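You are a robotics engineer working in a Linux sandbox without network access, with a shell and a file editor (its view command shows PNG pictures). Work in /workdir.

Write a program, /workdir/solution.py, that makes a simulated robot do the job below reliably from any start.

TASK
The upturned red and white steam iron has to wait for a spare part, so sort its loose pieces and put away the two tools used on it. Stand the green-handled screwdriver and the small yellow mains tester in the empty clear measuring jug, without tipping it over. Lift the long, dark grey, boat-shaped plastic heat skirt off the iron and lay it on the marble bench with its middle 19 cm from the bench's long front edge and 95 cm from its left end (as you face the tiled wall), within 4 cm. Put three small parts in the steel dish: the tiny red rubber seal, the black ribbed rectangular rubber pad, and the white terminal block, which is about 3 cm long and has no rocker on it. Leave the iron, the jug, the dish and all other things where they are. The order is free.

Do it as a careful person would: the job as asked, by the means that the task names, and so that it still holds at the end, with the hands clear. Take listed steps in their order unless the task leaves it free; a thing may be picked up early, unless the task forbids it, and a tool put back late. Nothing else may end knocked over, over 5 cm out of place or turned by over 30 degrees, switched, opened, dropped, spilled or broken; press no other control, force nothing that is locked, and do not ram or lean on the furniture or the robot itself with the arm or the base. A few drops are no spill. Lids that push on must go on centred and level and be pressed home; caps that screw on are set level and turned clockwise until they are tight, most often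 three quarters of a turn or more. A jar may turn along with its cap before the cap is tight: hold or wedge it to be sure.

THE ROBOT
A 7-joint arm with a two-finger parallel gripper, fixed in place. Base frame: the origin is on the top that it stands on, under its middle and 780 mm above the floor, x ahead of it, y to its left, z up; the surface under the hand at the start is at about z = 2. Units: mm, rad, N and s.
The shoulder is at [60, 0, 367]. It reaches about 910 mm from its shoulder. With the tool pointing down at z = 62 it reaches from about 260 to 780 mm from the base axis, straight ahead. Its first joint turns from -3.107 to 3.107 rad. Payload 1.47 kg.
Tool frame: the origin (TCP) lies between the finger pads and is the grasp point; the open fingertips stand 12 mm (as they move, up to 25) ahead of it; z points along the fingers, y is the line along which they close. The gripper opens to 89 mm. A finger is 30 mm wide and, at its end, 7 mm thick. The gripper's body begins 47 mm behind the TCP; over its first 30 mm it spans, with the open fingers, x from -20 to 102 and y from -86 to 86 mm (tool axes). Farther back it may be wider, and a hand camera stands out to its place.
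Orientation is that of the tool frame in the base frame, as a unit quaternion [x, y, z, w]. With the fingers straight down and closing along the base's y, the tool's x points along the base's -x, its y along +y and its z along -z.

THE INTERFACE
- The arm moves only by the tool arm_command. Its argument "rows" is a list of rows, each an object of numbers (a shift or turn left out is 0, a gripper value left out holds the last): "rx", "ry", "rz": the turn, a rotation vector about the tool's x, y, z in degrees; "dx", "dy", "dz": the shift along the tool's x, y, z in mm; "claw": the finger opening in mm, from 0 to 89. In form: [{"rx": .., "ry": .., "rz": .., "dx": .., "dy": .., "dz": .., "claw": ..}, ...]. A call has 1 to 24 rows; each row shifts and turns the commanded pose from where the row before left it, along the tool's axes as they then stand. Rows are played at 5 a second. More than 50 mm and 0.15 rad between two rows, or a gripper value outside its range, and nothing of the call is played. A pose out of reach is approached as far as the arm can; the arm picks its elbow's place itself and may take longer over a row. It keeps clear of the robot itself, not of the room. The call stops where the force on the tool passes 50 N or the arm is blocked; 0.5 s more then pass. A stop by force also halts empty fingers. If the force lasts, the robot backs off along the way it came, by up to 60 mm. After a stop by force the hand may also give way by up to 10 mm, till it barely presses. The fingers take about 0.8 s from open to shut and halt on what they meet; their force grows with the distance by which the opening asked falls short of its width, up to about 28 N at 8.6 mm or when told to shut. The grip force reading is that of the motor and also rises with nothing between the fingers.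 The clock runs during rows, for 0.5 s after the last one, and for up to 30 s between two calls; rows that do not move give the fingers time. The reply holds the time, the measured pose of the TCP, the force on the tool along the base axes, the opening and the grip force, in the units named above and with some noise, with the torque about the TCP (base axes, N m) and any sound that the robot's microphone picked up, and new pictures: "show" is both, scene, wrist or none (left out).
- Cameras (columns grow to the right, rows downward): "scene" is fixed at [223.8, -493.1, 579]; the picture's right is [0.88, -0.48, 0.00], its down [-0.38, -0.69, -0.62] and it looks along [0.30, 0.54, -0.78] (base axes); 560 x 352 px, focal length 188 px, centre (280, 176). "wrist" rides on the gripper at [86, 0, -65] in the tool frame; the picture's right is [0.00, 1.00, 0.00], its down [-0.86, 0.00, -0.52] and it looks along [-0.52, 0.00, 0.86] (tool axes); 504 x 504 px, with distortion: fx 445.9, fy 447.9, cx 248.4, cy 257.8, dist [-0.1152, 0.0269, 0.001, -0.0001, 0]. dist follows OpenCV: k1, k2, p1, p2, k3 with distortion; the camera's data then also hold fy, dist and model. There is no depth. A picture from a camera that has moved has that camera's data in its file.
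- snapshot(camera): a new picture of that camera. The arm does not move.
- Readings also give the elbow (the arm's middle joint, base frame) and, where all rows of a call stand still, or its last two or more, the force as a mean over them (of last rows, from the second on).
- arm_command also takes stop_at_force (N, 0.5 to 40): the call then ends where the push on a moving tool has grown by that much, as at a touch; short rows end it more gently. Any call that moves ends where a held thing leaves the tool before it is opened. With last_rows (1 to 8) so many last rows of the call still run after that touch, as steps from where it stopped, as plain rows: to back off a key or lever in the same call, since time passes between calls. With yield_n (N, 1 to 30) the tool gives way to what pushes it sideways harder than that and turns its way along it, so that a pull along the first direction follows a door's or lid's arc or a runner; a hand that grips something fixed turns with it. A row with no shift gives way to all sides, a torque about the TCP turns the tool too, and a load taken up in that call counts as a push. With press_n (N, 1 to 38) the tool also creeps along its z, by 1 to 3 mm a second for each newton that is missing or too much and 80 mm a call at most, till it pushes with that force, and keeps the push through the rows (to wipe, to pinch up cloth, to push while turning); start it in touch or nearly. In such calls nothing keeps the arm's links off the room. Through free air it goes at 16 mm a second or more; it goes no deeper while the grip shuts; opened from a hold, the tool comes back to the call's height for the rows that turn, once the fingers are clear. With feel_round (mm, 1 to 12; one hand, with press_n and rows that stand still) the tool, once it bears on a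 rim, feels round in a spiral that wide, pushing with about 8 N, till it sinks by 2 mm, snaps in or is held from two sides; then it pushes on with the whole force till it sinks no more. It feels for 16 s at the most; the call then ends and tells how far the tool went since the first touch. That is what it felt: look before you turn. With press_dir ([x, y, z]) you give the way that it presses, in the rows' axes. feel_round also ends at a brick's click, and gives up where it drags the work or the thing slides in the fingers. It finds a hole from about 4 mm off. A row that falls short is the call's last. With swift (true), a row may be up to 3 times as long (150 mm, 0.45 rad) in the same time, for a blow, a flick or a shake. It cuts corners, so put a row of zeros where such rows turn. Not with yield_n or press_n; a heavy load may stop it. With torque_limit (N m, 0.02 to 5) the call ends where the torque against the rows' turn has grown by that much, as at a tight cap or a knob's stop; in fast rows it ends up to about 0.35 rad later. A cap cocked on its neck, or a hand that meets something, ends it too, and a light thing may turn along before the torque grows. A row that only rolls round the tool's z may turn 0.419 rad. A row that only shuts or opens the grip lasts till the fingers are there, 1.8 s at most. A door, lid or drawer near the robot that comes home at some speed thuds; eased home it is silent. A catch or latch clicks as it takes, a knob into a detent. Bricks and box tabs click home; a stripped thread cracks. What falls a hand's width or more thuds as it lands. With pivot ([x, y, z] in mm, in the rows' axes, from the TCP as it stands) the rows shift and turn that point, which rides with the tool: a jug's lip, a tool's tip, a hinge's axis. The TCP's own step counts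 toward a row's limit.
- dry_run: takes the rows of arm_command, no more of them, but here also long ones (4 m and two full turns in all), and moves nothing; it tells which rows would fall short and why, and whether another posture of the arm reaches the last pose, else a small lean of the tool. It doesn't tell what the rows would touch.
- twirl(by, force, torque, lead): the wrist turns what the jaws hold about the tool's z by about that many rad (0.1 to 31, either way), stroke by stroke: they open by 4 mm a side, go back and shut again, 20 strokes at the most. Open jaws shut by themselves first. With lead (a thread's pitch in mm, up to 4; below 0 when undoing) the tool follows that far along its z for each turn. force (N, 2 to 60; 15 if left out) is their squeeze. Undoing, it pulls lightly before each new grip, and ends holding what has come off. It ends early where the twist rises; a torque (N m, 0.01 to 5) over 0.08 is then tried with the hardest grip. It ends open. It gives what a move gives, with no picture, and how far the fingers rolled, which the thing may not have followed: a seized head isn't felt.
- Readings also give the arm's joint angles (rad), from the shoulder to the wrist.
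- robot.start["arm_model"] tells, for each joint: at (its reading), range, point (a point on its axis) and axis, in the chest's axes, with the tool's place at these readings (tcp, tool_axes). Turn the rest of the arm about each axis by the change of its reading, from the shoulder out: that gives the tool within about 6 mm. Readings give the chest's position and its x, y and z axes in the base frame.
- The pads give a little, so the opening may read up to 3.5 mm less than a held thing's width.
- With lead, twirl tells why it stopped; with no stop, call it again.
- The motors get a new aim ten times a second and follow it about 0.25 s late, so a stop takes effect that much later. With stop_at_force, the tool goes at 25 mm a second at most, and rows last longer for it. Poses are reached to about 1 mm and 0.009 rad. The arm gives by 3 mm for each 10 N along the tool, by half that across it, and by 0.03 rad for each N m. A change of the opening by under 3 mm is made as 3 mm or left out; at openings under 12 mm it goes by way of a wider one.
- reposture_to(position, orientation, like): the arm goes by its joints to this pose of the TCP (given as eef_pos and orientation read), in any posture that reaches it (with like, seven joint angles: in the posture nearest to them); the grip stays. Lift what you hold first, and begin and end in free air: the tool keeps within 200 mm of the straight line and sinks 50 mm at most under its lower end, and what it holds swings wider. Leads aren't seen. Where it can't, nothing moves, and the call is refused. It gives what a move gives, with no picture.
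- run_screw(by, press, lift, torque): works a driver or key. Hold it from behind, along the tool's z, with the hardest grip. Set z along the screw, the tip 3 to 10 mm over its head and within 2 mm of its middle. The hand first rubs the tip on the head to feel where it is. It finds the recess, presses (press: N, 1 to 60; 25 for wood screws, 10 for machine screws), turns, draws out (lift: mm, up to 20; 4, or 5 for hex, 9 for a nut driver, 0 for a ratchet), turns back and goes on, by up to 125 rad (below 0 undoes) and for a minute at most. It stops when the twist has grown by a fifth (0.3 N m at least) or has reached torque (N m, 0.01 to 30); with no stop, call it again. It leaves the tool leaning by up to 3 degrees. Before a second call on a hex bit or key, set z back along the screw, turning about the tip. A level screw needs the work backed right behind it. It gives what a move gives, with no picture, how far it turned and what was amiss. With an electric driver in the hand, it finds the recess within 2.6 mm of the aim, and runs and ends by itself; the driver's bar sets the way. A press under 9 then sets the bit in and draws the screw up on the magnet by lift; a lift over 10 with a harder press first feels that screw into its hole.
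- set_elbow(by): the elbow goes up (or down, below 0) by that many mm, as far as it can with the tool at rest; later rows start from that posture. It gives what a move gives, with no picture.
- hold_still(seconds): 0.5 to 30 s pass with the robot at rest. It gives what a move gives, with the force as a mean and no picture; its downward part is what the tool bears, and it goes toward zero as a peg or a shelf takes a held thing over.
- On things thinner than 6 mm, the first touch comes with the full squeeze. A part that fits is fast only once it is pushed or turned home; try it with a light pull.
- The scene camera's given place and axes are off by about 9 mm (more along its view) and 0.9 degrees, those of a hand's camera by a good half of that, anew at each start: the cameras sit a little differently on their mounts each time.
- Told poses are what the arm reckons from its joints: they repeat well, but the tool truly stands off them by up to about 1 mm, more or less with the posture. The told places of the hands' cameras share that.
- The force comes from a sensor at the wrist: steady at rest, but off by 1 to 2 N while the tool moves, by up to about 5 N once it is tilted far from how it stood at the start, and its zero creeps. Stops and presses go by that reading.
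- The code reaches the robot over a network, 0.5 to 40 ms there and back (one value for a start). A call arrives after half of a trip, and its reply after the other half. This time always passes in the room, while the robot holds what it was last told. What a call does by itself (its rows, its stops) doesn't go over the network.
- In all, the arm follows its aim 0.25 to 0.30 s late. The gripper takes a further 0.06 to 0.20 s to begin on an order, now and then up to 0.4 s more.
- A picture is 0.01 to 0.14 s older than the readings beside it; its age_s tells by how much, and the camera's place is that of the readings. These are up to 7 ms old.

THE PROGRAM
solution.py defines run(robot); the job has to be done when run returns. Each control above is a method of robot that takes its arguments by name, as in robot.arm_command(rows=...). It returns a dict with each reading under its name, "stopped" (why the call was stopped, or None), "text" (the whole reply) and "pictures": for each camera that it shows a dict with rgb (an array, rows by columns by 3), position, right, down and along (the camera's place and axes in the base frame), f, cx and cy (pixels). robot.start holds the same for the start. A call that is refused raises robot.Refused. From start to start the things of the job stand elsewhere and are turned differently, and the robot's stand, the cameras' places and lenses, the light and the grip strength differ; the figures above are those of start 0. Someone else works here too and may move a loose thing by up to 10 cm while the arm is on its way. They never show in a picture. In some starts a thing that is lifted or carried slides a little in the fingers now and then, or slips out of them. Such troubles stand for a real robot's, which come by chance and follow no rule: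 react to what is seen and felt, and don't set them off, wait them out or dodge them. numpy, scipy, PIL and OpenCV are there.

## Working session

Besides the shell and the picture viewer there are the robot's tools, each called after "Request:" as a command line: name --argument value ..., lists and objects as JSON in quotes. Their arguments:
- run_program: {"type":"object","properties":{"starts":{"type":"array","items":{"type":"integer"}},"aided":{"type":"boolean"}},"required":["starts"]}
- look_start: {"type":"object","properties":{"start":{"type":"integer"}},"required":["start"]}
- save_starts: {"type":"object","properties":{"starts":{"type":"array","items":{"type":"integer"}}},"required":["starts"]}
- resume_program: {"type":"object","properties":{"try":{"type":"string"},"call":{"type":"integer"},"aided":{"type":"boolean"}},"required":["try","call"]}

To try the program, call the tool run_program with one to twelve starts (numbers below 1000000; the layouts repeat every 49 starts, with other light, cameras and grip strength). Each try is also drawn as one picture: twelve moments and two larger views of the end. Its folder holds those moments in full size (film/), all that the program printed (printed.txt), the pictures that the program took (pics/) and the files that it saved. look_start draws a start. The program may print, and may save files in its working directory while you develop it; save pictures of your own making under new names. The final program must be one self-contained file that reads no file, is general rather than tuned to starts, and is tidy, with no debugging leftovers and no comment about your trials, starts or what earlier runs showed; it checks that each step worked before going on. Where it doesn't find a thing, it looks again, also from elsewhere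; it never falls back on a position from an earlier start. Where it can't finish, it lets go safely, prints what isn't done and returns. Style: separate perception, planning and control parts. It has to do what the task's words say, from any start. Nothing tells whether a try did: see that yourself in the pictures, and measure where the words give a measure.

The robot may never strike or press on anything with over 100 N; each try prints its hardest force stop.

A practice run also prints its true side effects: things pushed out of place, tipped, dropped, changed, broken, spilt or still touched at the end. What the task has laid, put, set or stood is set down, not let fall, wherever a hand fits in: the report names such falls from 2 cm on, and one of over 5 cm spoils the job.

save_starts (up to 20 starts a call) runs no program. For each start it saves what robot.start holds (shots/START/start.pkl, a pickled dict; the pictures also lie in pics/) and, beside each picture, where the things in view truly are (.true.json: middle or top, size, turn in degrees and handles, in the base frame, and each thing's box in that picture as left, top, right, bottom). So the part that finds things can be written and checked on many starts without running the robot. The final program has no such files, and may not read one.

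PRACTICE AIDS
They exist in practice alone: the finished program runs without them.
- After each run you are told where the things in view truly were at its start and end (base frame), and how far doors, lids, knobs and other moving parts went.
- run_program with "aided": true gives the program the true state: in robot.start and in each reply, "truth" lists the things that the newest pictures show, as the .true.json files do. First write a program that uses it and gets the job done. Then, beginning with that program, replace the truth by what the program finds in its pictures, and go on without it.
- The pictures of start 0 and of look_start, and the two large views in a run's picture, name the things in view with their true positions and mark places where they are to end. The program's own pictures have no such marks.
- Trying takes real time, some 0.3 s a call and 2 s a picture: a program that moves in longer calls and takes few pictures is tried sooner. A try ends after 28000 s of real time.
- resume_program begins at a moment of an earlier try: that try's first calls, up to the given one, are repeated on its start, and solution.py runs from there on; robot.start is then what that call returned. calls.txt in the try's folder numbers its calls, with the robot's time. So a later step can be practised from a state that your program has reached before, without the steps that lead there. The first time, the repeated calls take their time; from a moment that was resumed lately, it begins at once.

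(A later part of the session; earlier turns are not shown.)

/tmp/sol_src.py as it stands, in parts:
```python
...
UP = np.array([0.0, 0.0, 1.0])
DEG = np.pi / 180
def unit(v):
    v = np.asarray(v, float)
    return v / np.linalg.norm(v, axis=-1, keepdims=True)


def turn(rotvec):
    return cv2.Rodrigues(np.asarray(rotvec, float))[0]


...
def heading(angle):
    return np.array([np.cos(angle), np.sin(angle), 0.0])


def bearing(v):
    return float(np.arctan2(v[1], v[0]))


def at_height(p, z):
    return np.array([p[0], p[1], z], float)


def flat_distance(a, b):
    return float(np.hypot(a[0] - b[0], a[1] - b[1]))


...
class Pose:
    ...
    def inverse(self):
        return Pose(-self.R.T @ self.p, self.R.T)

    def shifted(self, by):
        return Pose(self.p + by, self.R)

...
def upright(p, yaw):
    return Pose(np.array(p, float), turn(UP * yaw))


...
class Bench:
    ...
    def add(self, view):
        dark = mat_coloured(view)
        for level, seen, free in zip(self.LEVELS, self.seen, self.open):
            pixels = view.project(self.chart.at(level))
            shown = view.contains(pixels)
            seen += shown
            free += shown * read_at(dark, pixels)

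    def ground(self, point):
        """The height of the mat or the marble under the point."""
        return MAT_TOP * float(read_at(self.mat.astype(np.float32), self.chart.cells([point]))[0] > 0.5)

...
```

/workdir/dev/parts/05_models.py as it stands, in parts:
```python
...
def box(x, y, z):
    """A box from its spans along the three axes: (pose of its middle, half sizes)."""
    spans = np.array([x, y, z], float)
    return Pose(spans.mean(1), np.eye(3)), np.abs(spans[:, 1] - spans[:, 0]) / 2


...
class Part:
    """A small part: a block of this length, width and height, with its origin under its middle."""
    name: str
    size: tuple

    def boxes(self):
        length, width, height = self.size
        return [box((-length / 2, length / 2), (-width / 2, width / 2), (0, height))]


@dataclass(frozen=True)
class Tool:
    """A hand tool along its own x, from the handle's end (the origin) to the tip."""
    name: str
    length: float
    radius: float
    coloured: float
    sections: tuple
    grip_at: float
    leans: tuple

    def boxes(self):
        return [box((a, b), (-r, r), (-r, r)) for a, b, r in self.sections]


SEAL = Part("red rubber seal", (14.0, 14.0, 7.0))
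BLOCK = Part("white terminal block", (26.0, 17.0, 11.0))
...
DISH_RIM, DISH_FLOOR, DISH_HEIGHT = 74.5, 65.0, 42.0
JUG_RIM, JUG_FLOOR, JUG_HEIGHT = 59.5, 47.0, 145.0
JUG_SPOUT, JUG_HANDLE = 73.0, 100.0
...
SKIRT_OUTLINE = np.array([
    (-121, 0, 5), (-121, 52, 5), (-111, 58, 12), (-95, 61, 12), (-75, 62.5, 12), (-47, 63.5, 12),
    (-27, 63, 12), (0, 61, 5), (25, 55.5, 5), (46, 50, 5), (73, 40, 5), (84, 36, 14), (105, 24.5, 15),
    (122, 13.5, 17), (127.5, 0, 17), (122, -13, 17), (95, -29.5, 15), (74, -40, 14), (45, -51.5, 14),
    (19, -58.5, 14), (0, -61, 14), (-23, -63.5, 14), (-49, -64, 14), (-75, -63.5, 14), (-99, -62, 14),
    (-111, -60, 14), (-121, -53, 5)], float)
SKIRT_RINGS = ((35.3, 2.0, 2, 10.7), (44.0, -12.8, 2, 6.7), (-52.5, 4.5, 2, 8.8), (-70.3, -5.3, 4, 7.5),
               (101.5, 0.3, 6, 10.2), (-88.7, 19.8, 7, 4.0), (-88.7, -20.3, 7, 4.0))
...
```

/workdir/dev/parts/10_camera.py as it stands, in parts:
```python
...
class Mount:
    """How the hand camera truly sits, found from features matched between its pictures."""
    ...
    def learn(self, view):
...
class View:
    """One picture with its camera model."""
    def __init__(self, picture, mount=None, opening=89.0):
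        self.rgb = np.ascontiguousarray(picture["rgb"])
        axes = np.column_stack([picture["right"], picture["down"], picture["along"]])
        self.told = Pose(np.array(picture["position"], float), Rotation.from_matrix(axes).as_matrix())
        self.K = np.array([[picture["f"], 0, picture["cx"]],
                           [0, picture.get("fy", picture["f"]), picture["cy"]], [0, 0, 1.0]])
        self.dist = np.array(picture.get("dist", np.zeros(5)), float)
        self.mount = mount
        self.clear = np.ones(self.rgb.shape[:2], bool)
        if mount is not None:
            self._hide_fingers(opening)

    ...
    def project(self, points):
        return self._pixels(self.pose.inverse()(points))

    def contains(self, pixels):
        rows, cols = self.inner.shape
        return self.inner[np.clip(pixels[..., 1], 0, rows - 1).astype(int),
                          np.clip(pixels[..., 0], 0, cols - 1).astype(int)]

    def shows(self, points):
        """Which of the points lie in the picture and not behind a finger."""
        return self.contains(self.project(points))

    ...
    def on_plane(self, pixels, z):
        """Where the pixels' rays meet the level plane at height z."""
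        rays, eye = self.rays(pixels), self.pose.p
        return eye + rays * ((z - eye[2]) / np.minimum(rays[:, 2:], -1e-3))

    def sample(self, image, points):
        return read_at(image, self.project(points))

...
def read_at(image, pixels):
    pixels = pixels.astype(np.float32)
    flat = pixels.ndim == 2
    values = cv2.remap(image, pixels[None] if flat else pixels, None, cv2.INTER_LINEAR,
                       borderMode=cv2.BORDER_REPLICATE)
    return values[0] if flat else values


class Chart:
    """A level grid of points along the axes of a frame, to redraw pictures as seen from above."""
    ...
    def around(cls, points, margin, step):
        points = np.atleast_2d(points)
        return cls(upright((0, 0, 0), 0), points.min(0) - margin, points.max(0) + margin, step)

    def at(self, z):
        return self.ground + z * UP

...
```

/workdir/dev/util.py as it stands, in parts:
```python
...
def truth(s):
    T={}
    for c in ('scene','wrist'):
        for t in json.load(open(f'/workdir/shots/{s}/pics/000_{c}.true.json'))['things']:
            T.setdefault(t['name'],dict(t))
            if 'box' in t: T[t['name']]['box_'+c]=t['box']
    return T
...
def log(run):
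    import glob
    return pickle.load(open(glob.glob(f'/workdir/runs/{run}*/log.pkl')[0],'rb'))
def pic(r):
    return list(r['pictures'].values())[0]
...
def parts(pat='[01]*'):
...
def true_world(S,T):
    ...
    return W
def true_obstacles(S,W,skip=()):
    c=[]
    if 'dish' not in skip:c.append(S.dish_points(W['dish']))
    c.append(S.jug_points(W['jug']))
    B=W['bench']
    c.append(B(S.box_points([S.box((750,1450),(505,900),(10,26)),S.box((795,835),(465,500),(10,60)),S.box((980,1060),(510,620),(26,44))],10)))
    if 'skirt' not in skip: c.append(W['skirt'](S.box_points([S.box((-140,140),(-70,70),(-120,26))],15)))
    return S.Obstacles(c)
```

View /workdir/view/a.png

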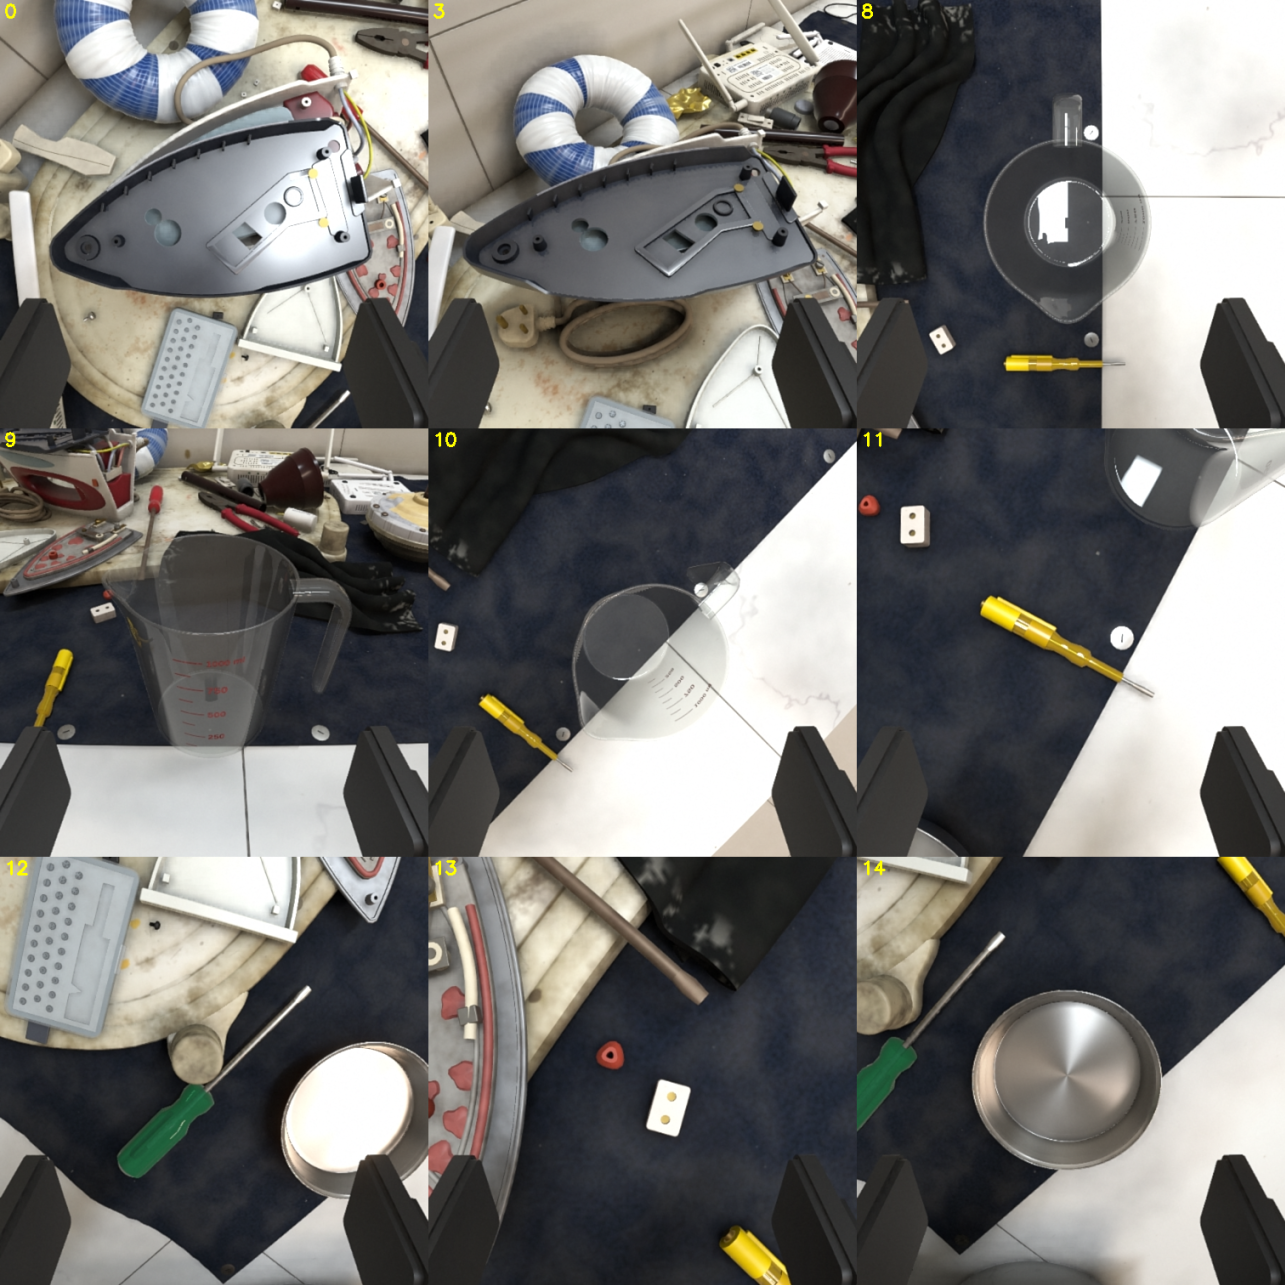

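```bash
cd /workdir/dev; cat > parts/30_things.py <<'EOF'
# ======================================================================================
# Perception: things known by their colour and silhouette
# ======================================================================================

@dataclass
class Sighting:
    """Where a thing seems to lie; a misfit below 1 is a fair match."""
    pose: Pose
    misfit: float
    size: tuple = None


def colour_strength(view, colour):
    """An image that is high where the colour is, and the levels at which to cut it."""
    red, green, blue = np.moveaxis(view.smooth, 2, 0)
    if colour == "red":
        return (red - np.maximum(green, blue)) / (red + 25), (0.16, 0.25, 0.34)
    if colour == "yellow":
        return (np.minimum(red, 1.2 * green) - blue) / (np.maximum(red, green) + 25), (0.26, 0.38, 0.5)
    if colour == "green":
        return (green - np.maximum(red, 0.9 * blue)) / (green + 25), (0.1, 0.17, 0.26)
    if colour == "white":
        return np.minimum(red, green), (58, 75, 100, 130, 165, 200)
    return -view.light, (-135, -110, -85, -62)


def blobs(view, colour, least=10):
    """The patches of a colour, as (pixels of the outline, area, whether the whole patch is in view)."""
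    strength, levels = colour_strength(view, colour)
    for level in levels:
        mask = ((strength > level) & view.clear).astype(np.uint8)
        if colour in ("yellow", "green"):
            mask = cv2.morphologyEx(mask, cv2.MORPH_CLOSE, np.ones((5, 5), np.uint8))
        contours, tree = cv2.findContours(mask, cv2.RETR_CCOMP, cv2.CHAIN_APPROX_NONE)
        for contour, (_, _, _, parent) in zip(contours, tree[0] if contours else []):
            area = cv2.contourArea(contour)
            if parent < 0 and area >= least:
                yield contour[:, 0].astype(float), area, bool(view.contains(contour[:, 0]).all())


COMPASS = np.array([heading(a)[:2] for a in np.arange(0, 360, 10) * DEG])


def fit_silhouette(view, outline, corners, ground):
    """Lay a convex shape on the ground so that it casts the outline; gives a Sighting."""
    middle = (corners.max(0) + corners.min(0)) / 2
    level, eye = ground + middle[2], view.pose.p
    seen = view.on_plane(outline, level)
    centre = (seen.max(0) + seen.min(0)) / 2
    reach = ((seen - centre)[:, :2] @ COMPASS.T).max(0)

    def fit(yaws):
        turned = Rotation.from_rotvec(yaws[:, None] * UP).as_matrix() @ (corners - middle).T
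        points = turned.transpose(0, 2, 1) + centre
        cast = eye + (points - eye) * (eye[2] - level) / (eye[2] - points[..., 2:])
        miss = reach - ((cast - centre)[..., :2] @ COMPASS.T).max(1)
        shift, swell = 2 * miss @ COMPASS / len(COMPASS), miss.mean(1)
        rest = (miss - shift @ COMPASS.T).std(1)
        best = rest.argmin()
        return yaws[best], shift[best], swell[best], rest[best]

    yaw = fit(np.arange(0, 360, 5) * DEG)[0]
    yaw, shift, swell, rest = fit(yaw + np.arange(-4, 4.1, 0.5) * DEG)
    grain, span = view.grain(centre), np.ptp(corners[:, 0])
    misfit = np.hypot(rest / (0.5 + 0.35 * grain + 0.012 * span), swell / (1.2 + 1.3 * grain + 0.02 * span))
    pose = upright([*(centre[:2] + shift), ground], yaw)
    return Sighting(pose.shifted(-pose.R @ at_height(middle, 0)), float(misfit))


def sight_by_silhouette(view, colour, shapes, ground):
    """All patches of the colour that one of the shapes (corner points by size) explains."""
    found = []
    span = max(np.ptp(corners[:, 0]) for corners in shapes.values())
    for outline, area, whole in blobs(view, colour):
        if not whole:
            continue
        hull = cv2.convexHull(outline.astype(np.float32))[:, 0]
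        seen = view.on_plane(hull, ground)
        across = spatial.distance.pdist(seen).max()
        if not 0.6 * span < across < 1.5 * span + 12 or area < 0.55 * cv2.contourArea(hull):
            continue
        if view.grain(seen[0]) < 2.2:
            found += [replace(fit_silhouette(view, hull, corners, ground), size=size) for size, corners in shapes.items()]
    return found


def best_per_place(sightings, apart):
    out = []
    for sighting in sorted(sightings, key=lambda s: s.misfit):
        if all(flat_distance(sighting.pose.p, other.pose.p) > apart for other in out):
            out.append(sighting)
    return out


def sight_parts(view, part, ground):
    """Where the view may show a small part lying at the ground's height, best first."""
    length, width, height = part.size
    sizes = [part.size]
    if part is BLOCK:
        sizes += [(length, height, width), (width, height, length)]
    found = sight_by_silhouette(view, part.colour, {size: part.corners(size) for size in sizes}, ground)
    found = [replace(s, misfit=s.misfit + 0.25 * (s.size != part.size)) for s in found]
    return best_per_place([s for s in found if s.misfit < 1], width)


def shaft_contrast(view, tool, pose):
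    """How well a thin shaft stands out where the pose puts it."""
    along = np.linspace(tool.coloured + 6, tool.length - 6, 20)
    lines = np.array([[(x, y, 0) for x in along] for y in np.arange(-13, 13.1, 1.0)])
    points = pose(lines)
    shown = view.shows(points).all(0)
    if shown.sum() < 3:
        return 0.0
    profile = np.sqrt(view.sample(view.light, points))[:, shown]
    sides = (profile[:4].mean(0) + profile[-4:].mean(0)) / 2
    return float(np.median(np.abs(profile[7:-7] - sides).max(0) - np.abs(profile[:4].mean(0) - sides)))


def sight_tools(view, tool, ground):
    """Where the view may show a tool lying on the ground, best first."""
    found = []
    for sighting in sight_by_silhouette(view, tool.colour, {None: tool.corners()}, ground):
        pose = sighting.pose.shifted(tool.radius * UP)
        if tool.length > 2 * tool.coloured:
            pose = max(pose, pose * upright((tool.coloured, 0, 0), np.pi), key=lambda p: shaft_contrast(view, tool, p))
        found.append(replace(sighting, pose=pose))
    return best_per_place([s for s in found if s.misfit < 1], tool.length)


# ======================================================================================
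# Perception: things known by their edges
# ======================================================================================

def edge_field(light, blur):
    """Edge strength and direction as doubled-angle vectors, so that either polarity counts alike."""
    root = cv2.GaussianBlur(np.sqrt(light + 8), (0, 0), blur)
    gy, gx = np.gradient(root)
    usual = 1.6 * cv2.GaussianBlur(gx * gx + gy * gy, (0, 0), 3 * blur + 1) + (0.07 / blur) ** 2
    field_ = np.dstack([gx * gx - gy * gy, 2 * gx * gy]) / usual[..., None]
    return cv2.GaussianBlur(field_, (0, 0), 0.5 + 0.6 * blur)


def doubled_normals(tangents):
    x, y = np.moveaxis(unit(tangents[..., :2] + 1e-9), -1, 0)
    return np.stack([y * y - x * x, -2 * x * y], -1)


class Outline:
    """The edges of a thing in its own frame, as short pieces that are matched to the pictures' edges."""

    def __init__(self, curves, yaws=(0,), spacing=5.0):
        points, tangents = [], []
        for curve in curves:
            run = np.r_[0, np.cumsum(np.linalg.norm(np.diff(curve, axis=0), axis=1))]
            marks = np.linspace(0, run[-1], max(3, int(run[-1] / spacing)) + 1)
            line = np.column_stack([np.interp(marks, run, column) for column in np.transpose(curve)])
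            points.append((line[1:] + line[:-1]) / 2)
            tangents.append(unit(np.diff(line, axis=0)))
        self.points, self.tangents = np.vstack(points), np.vstack(tangents)
        self.yaws = np.array(yaws) * DEG
        self.radius = float(np.linalg.norm(self.points[:, :2], axis=1).max())

    def search(self, views, chart, ground, most=3):
        """The best few poses on the chart for the thing standing at the ground's height, with their scores."""
        half = int(self.radius / chart.step) + 2
        layers = [np.flatnonzero(np.round(self.points[:, 2] / 40) == level)
                  for level in np.unique(np.round(self.points[:, 2] / 40))]
        fields = [self._from_above(views, chart, ground + self.points[layer, 2].mean()) for layer in layers]
        best, best_yaw = np.full(chart.shape, -1.0), np.zeros(chart.shape)
        for yaw in self.yaws:
            own = chart.frame.R.T @ turn(UP * yaw)
            cells = np.round((self.points @ own.T)[:, :2] / chart.step).astype(int) + half
            normals = doubled_normals(self.tangents @ own.T) / len(cells)
            score = 0
            for (layer, field_), axis in itertools.product(zip(layers, fields), (0, 1)):
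                kernel = np.zeros((2 * half + 1,) * 2, np.float32)
                np.add.at(kernel, (cells[layer, 1], cells[layer, 0]), normals[layer, axis])
                score = score + cv2.filter2D(field_[axis], -1, kernel, borderType=cv2.BORDER_CONSTANT)
            best_yaw[score > best] = yaw
            best = np.maximum(best, score)
        rows, cols = np.nonzero(best == ndimage.maximum_filter(best, half // 2 + 1))
        peaks = sorted(zip(rows, cols), key=lambda cell: -best[cell])[:most]
        return [(float(best[cell]), upright(chart.ground[cell] + ground * UP, best_yaw[cell])) for cell in peaks]

    @staticmethod
    def _from_above(views, chart, z):
        total, count = np.zeros((2,) + chart.shape, np.float32), np.zeros(chart.shape, np.float32)
        for view in views:
            pixels = view.project(chart.at(z))
            shown = ndimage.binary_erosion(view.contains(pixels), iterations=2, border_value=1)
            if shown.any():
                blur = 0.4 * chart.step / view.grain(chart.at(z)[shown].mean(0))
                above = read_at(cv2.GaussianBlur(view.light, (0, 0), blur), pixels)
                total += np.moveaxis(edge_field(above, 0.9), 2, 0) * shown
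                count += shown
        return total / np.maximum(count, 1)

    def score(self, pose, views, blur=1.0, need=0.75):
        """The mean edge strength along the outline; what is out of view counts as none below the needed share."""
        points, ahead = pose(self.points), pose(self.points + self.tangents)
        total = shown = 0.0
        for view in views:
            if blur not in view.edge_fields:
                view.edge_fields[blur] = edge_field(view.light, blur)
            pixels = view.project(points)
            inside = view.contains(pixels)
            strength = (read_at(view.edge_fields[blur], pixels) * doubled_normals(view.project(ahead) - pixels)).sum(1)
            total, shown = total + strength[inside].sum(), shown + inside.sum()
        return float(total / max(shown, need * len(points)))

    def refine(self, pose, views, free="xy", need=0.75):
        """The nearby pose that fits best, and its score. Free are shifts "xyz", tilts "ab" and the turn "c"."""
        steps = np.array([1.0, 1.0, 2.0] + [1.5 / self.radius] * 3) * [axis in free for axis in "xyzabc"]
        index = np.flatnonzero(steps)

        def moved(x):
            change = np.zeros(6)
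            change[index] = x * steps[index]
            return Pose(pose.p + change[:3], turn(change[3:]) @ pose.R)

        x, scale = np.zeros(len(index)), np.mean([view.grain(pose.p) for view in views])
        for blur in (3.0, 1.0):
            simplex = x + np.vstack([np.zeros(len(x)), 1.2 * blur * scale * np.eye(len(x))])
            x = optimize.minimize(lambda x: -self.score(moved(x), views, blur, need), x, method="Nelder-Mead",
                                  options={"initial_simplex": simplex, "xatol": 0.15, "fatol": 2e-3}).x
        return self.score(moved(x), views, 1.0, need), moved(x)


def arc(x, y, z, radius, first=0, last=360):
    return np.array([radius * heading(a) + (x, y, z) for a in np.linspace(first, last, 48) * DEG])


def rectangle(length, width, z):
    return np.array([(a * length / 2, b * width / 2, z) for a, b in ((1, 1), (-1, 1), (-1, -1), (1, -1), (1, 1))])


DISH_EDGES = Outline([arc(0, 0, DISH_HEIGHT, DISH_RIM), arc(0, 0, DISH_FLOOR_HEIGHT, DISH_FLOOR)])
JUG_BODY_EDGES = Outline([arc(0, 0, JUG_HEIGHT, JUG_RIM), arc(0, 0, 3, JUG_FLOOR)])
JUG_EDGES = Outline([arc(0, 0, JUG_HEIGHT, JUG_RIM, -135, 135), arc(0, 0, 3, JUG_FLOOR),
                     [JUG_RIM * heading(135 * DEG) + JUG_HEIGHT * UP, (-JUG_SPOUT + 3, 9, JUG_HEIGHT),
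                      (-JUG_SPOUT, 0, JUG_HEIGHT), (-JUG_SPOUT + 3, -9, JUG_HEIGHT),
                      JUG_RIM * heading(-135 * DEG) + JUG_HEIGHT * UP]]
                    + [[(JUG_RIM + 2, y, 134), (JUG_HANDLE - 8, y, 132)] for y in (-10, 10)])
SKIRT_EDGES = Outline([np.vstack([SKIRT_OUTLINE, SKIRT_OUTLINE[:1]])] + [arc(*r) for r in SKIRT_RINGS], range(0, 360, 4))
PAD_EDGES = Outline([rectangle(*PAD.size)] + [[(x, -17, 11), (x, 17, 11)] for x in (-24, -8, 8, 24)], range(0, 180, 5), 2.5)
BLOCK_EDGES = Outline([rectangle(*BLOCK.size)] + [arc(x, 0, 11, 2.1) for x in (-6, 6)], range(0, 180, 8), 1.2)


EOF
python3 - <<'EOF'
p='parts/05_models.py';s=open(p).read()
s=s.replace('''    name: str
    size: tuple

    def boxes(self):
        length, width, height = self.size
        return [box((-length / 2, length / 2), (-width / 2, width / 2), (0, height))]
''','''    name: str
    colour: str
    size: tuple
    round: bool = False

    def boxes(self, size=None):
        length, width, height = size or self.size
        return [box((-length / 2, length / 2), (-width / 2, width / 2), (0, height))]

    def corners(self, size=None):
        length, width, height = size or self.size
        plan = ([length / 2 * heading(a * DEG)[:2] for a in range(0, 360, 30)] if self.round else
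                [(a * (length / 2 - c), b * (width / 2 - 1 + c)) for a in (-1, 1) for b in (-1, 1) for c in (0, 1)])
        return np.array([(x, y, z) for x, y in plan for z in (0, height)])
''')
s=s.replace('''    name: str
    length: float
    radius: float
    coloured: float
    sections: tuple
    grip_at: float
    leans: tuple

    def boxes(self):
        return [box((a, b), (-r, r), (-r, r)) for a, b, r in self.sections]
''','''    name: str
    colour: str
    length: float
    handle: tuple       # (place along the tool, radius) of the coloured part
    grip_at: float
    leans: tuple

    @property
    def coloured(self):
        return self.handle[-1][0]

    @property
    def radius(self):
        return max(r for _, r in self.handle)

    def boxes(self):
        thick, r = max(x for x, r in self.handle if r > 0.7 * self.radius), self.radius
        return [box((0, thick), (-r, r), (-r, r)), box((thick, self.length), (-3, 3), (-3, 3))]

    def corners(self):
        """Points round the coloured part as it lies on the ground."""
        return np.array([(x, r * np.cos(a), self.radius + r * np.sin(a))
                         for x, r in self.handle for a in np.arange(0, 360, 30) * DEG])
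''')
a=s.index('SEAL = Part');b=s.index('JUG_RIM, JUG_FLOOR')
s=s[:a]+'''SEAL = Part("red rubber seal", "red", (13.4, 13.4, 7.0), round=True)
BLOCK = Part("white terminal block", "white", (26.0, 17.0, 11.0))
PAD = Part("black rubber pad", "black", (80.0, 36.0, 12.0))
TESTER = Tool("yellow mains tester", "yellow", 131.0, ((0, 6), (3, 6.7), (48, 6.7), (78, 5.5), (106, 3)),
              17.0, (35, 30, 40, 25, 45, 20))
SCREWDRIVER = Tool("green screwdriver", "green", 231.0, ((0, 9), (5, 14.5), (70, 14.5), (102, 14), (107, 11)),
                   45.0, (30, 20, 40, 10, 0))

DISH_RIM, DISH_HEIGHT, DISH_FLOOR, DISH_FLOOR_HEIGHT = 74.5, 42.0, 62.0, 14.0
'''+s[b:]
open(p,'w').write(s)
p='parts/10_camera.py';s=open(p).read()
s=s.replace("        self.mount = mount\n","        self.mount = mount\n        self.edge_fields = {}\n")
open(p,'w').write(s)
p='util.py';s=open(p).read()
a=s.index('def true_obstacles');s=s[:a]
open(p,'w').write(s)
EOF
cat > t9.py <<'EOF'
from util import *
import time
np.set_printoptions(precision=1,suppress=True,linewidth=170)
S=parts('[0-3]*')
def err(p,W):
    r=W.inverse()*p; return '(%.0f %.0f %.0f | %.0f°)'%(*(p.p-W.p),np.degrees(S.bearing(r.R[:,0])))
for s in (2,8,16,6):
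    L=log(f'006_start{s}');T=truth(s);W=true_world(S,T)
    m=S.Mount();V=[S.View(pic(r),m) for r in L[:5]]
    for v in V:m.learn(v)
    t=time.time()
    for th,k in ((S.SEAL,'seal'),(S.BLOCK,'block'),(S.PAD,'pad'),(S.TESTER,'tester'),(S.SCREWDRIVER,'driver')):
        f=S.sight_parts if isinstance(th,S.Part) else S.sight_tools
        print(s,k,[[err(x.pose,W[k])+' %.2f'%x.misfit for x in f(v,th,2.)] for v in V])
    print('t',time.time()-t)
    ch=S.Chart.around([[200,-500,0],[1000,700,0]],0,3.)
    for O,k,zs in ((S.DISH_EDGES,'dish',[2]),(S.JUG_BODY_EDGES,'jug',[2]),(S.SKIRT_EDGES,'skirt',[148])):
        t=time.time()
        for z in zs:
            print(s,k,z,['%.2f '%sc+err(p,W[k]) for sc,p in O.search(V,ch,z)],'t %.1f'%(time.time()-t))
EOF
python3 t9.py
```

```text
2 seal [['(-24 69 0 | 24°) 0.70', '(-83 21 0 | 25°) 0.78', '(-70 44 0 | 138°) 0.84', '(-75 73 0 | -164°) 0.86', '(-53 89 0 | 168°) 0.90'], ['(-1 -5 0 | -23°) 0.35', '(-32 82 0 | 26°) 0.50', '(-91 34 0 | -56°) 0.63', '(-53 54 0 | -175°) 0.63', '(-72 41 0 | -174°) 0.64', '(-6 265 0 | 34°) 0.77', '(-83 86 0 | 27°) 0.78', '(-78 58 0 | 26°) 0.90'], ['(-1 -2 0 | -105°) 0.41', '(-85 101 0 | -144°) 0.44', '(-55 68 0 | 166°) 0.49', '(-93 48 0 | 36°) 0.53', '(-35 97 0 | 156°) 0.68', '(-74 55 0 | 46°) 0.76', '(-63 121 0 | 25°) 1.00'], [], []]
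2 block [['(-181 550 0 | 119°) 0.82'], ['(-1 -6 0 | -2°) 0.47'], ['(-2 -2 0 | 2°) 0.25', '(70 229 0 | -11°) 0.64'], [], []]
2 pad [[], [], ['(-4 -3 2 | -179°) 0.41'], ['(-4 -1 2 | -179°) 0.35'], ['(-2 -0 2 | -178°) 0.39']]
2 tester [[], ['(-0 -6 0 | -1°) 0.52'], ['(-1 -2 0 | -1°) 0.43'], ['(1 1 0 | -1°) 0.41'], []]
2 driver [[], [], [], [], []]
t 0.4491603374481201
2 dish 2 ['0.88 (-5 -1 0 | -81°)', '0.31 (76 230 0 | -81°)', '0.30 (166 626 0 | -81°)'] t 0.2
2 jug 2 ['0.56 (-350 25 0 | 0°)', '0.49 (1 -2 0 | 0°)', '0.38 (-290 259 0 | 0°)'] t 0.1
2 skirt 148 ['0.54 (-1 -1 0 | 1°)', '0.35 (-127 -109 0 | 149°)', '0.32 (-211 137 0 | -131°)'] t 0.9
8 seal [[], ['(30 63 0 | -161°) 0.58', '(-3 101 0 | -160°) 0.82', '(-4 58 0 | -152°) 0.83', '(-44 70 0 | -162°) 0.90', '(-19 78 0 | -161°) 0.93'], ['(1 3 0 | -163°) 0.32', '(-6 68 0 | 139°) 0.43', '(-45 80 0 | 128°) 0.51', '(29 74 0 | 78°) 0.52', '(-4 111 0 | 88°) 0.53', '(-27 72 0 | 78°) 0.58', '(207 245 0 | -162°) 0.64'], ['(1 1 0 | -90°) 0.35', '(-1 77 0 | -52°) 0.72'], []]
8 block [[], [], ['(1 2 0 | -179°) 0.22', '(330 -139 0 | 70°) 0.98'], ['(2 2 0 | 180°) 0.28'], ['(125 -233 0 | 144°) 0.75']]
8 pad [[], [], [], [], ['(4 0 2 | -0°) 0.43']]
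8 tester [[], [], [], ['(3 3 0 | -0°) 0.53'], []]
8 driver [['(-0 4 0 | -0°) 0.34'], ['(1 3 0 | -0°) 0.36'], [], [], []]
t 0.37077808380126953
8 dish 2 ['0.56 (6 1 0 | -51°)', '0.31 (147 217 0 | -51°)', '0.30 (108 457 0 | -51°)'] t 0.2
8 jug 2 ['0.52 (-0 7 0 | 45°)', '0.39 (-21 397 0 | 45°)', '0.33 (-3 766 0 | 45°)'] t 0.2
8 skirt 148 ['0.50 (-1 3 0 | 2°)', '0.41 (-193 234 0 | -98°)', '0.32 (-199 381 0 | 18°)'] t 0.9
16 seal [['(-67 90 0 | -68°) 0.38', '(1 6 0 | 22°) 0.40', '(-30 109 0 | 23°) 0.48', '(-10 138 0 | 52°) 0.51', '(-59 141 0 | 71°) 0.52', '(-48 97 0 | 72°) 0.60', '(-12 292 0 | 62°) 0.82', '(-3 390 0 | 72°) 0.92'], ['(3 3 0 | 22°) 0.32', '(-64 148 0 | 62°) 0.60', '(-35 117 0 | 62°) 0.66', '(-52 104 0 | 72°) 0.78'], [], [], []]
16 block [['(2 5 0 | -1°) 0.22', '(397 161 0 | 28°) 0.89', '(39 -58 0 | 21°) 0.97'], ['(3 3 0 | 0°) 0.19'], ['(310 -55 0 | 108°) 0.69'], [], []]
16 pad [[], ['(3 6 2 | -180°) 0.49'], ['(4 -0 2 | -180°) 0.39'], [], []]
16 tester [['(2 8 0 | -1°) 0.77'], ['(4 4 0 | -1°) 0.59'], [], [], []]
16 driver [[], [], [], [], []]
t 0.25166988372802734
16 dish 2 ['0.75 (4 6 0 | 83°)', '0.29 (193 243 0 | 83°)', '0.28 (31 234 0 | 83°)'] t 0.2
16 jug 2 ['0.52 (-312 54 0 | 0°)', '0.50 (0 6 0 | 0°)', '0.37 (-291 273 0 | 0°)'] t 0.2
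16 skirt 148 ['0.32 (235 -113 0 | -39°)', '0.30 (70 -44 0 | 177°)', '0.27 (238 -161 0 | -35°)'] t 0.8
6 seal [['(-84 273 0 | 176°) 0.95'], ['(-39 279 0 | 178°) 0.44', '(-5 397 0 | 58°) 0.51', '(-77 237 0 | -174°) 0.64', '(-59 250 0 | 178°) 0.69', '(-97 230 0 | -152°) 0.75', '(-90 282 0 | 7°) 0.81', '(-67 302 0 | -55°) 0.96'], ['(-99 242 0 | 136°) 0.37', '(10 3 0 | 167°) 0.42', '(-41 291 0 | 8°) 0.54', '(-91 294 0 | -172°) 0.54', '(-61 262 0 | -14°) 0.61', '(-79 249 0 | -23°) 0.61', '(-70 315 0 | 178°) 0.79'], ['(11 3 0 | -162°) 0.48'], []]
6 block [[], ['(10 3 0 | 180°) 0.59'], ['(10 4 0 | -175°) 0.42'], [], []]
6 pad [[], [], ['(7 3 2 | 1°) 0.55'], ['(8 2 2 | -179°) 0.52'], []]
6 tester [[], ['(9 3 0 | -1°) 0.73'], ['(9 3 0 | -1°) 0.54'], ['(10 4 0 | -1°) 0.53'], []]
6 driver [[], ['(4 1 0 | 1°) 0.32'], ['(4 1 0 | 0°) 0.35'], [], []]
t 0.3160676956176758
6 dish 2 ['0.84 (6 2 0 | 2°)', '0.33 (129 239 0 | 2°)', '0.33 (-123 506 0 | 2°)'] t 0.2
6 jug 2 ['0.49 (-388 28 0 | 0°)', '0.39 (-292 268 0 | 0°)', '0.37 (8 7 0 | 0°)'] t 0.2
6 skirt 148 ['0.53 (6 5 0 | 1°)', '0.40 (-132 -103 0 | 149°)', '0.36 (-282 41 0 | -95°)'] t 0.9
```

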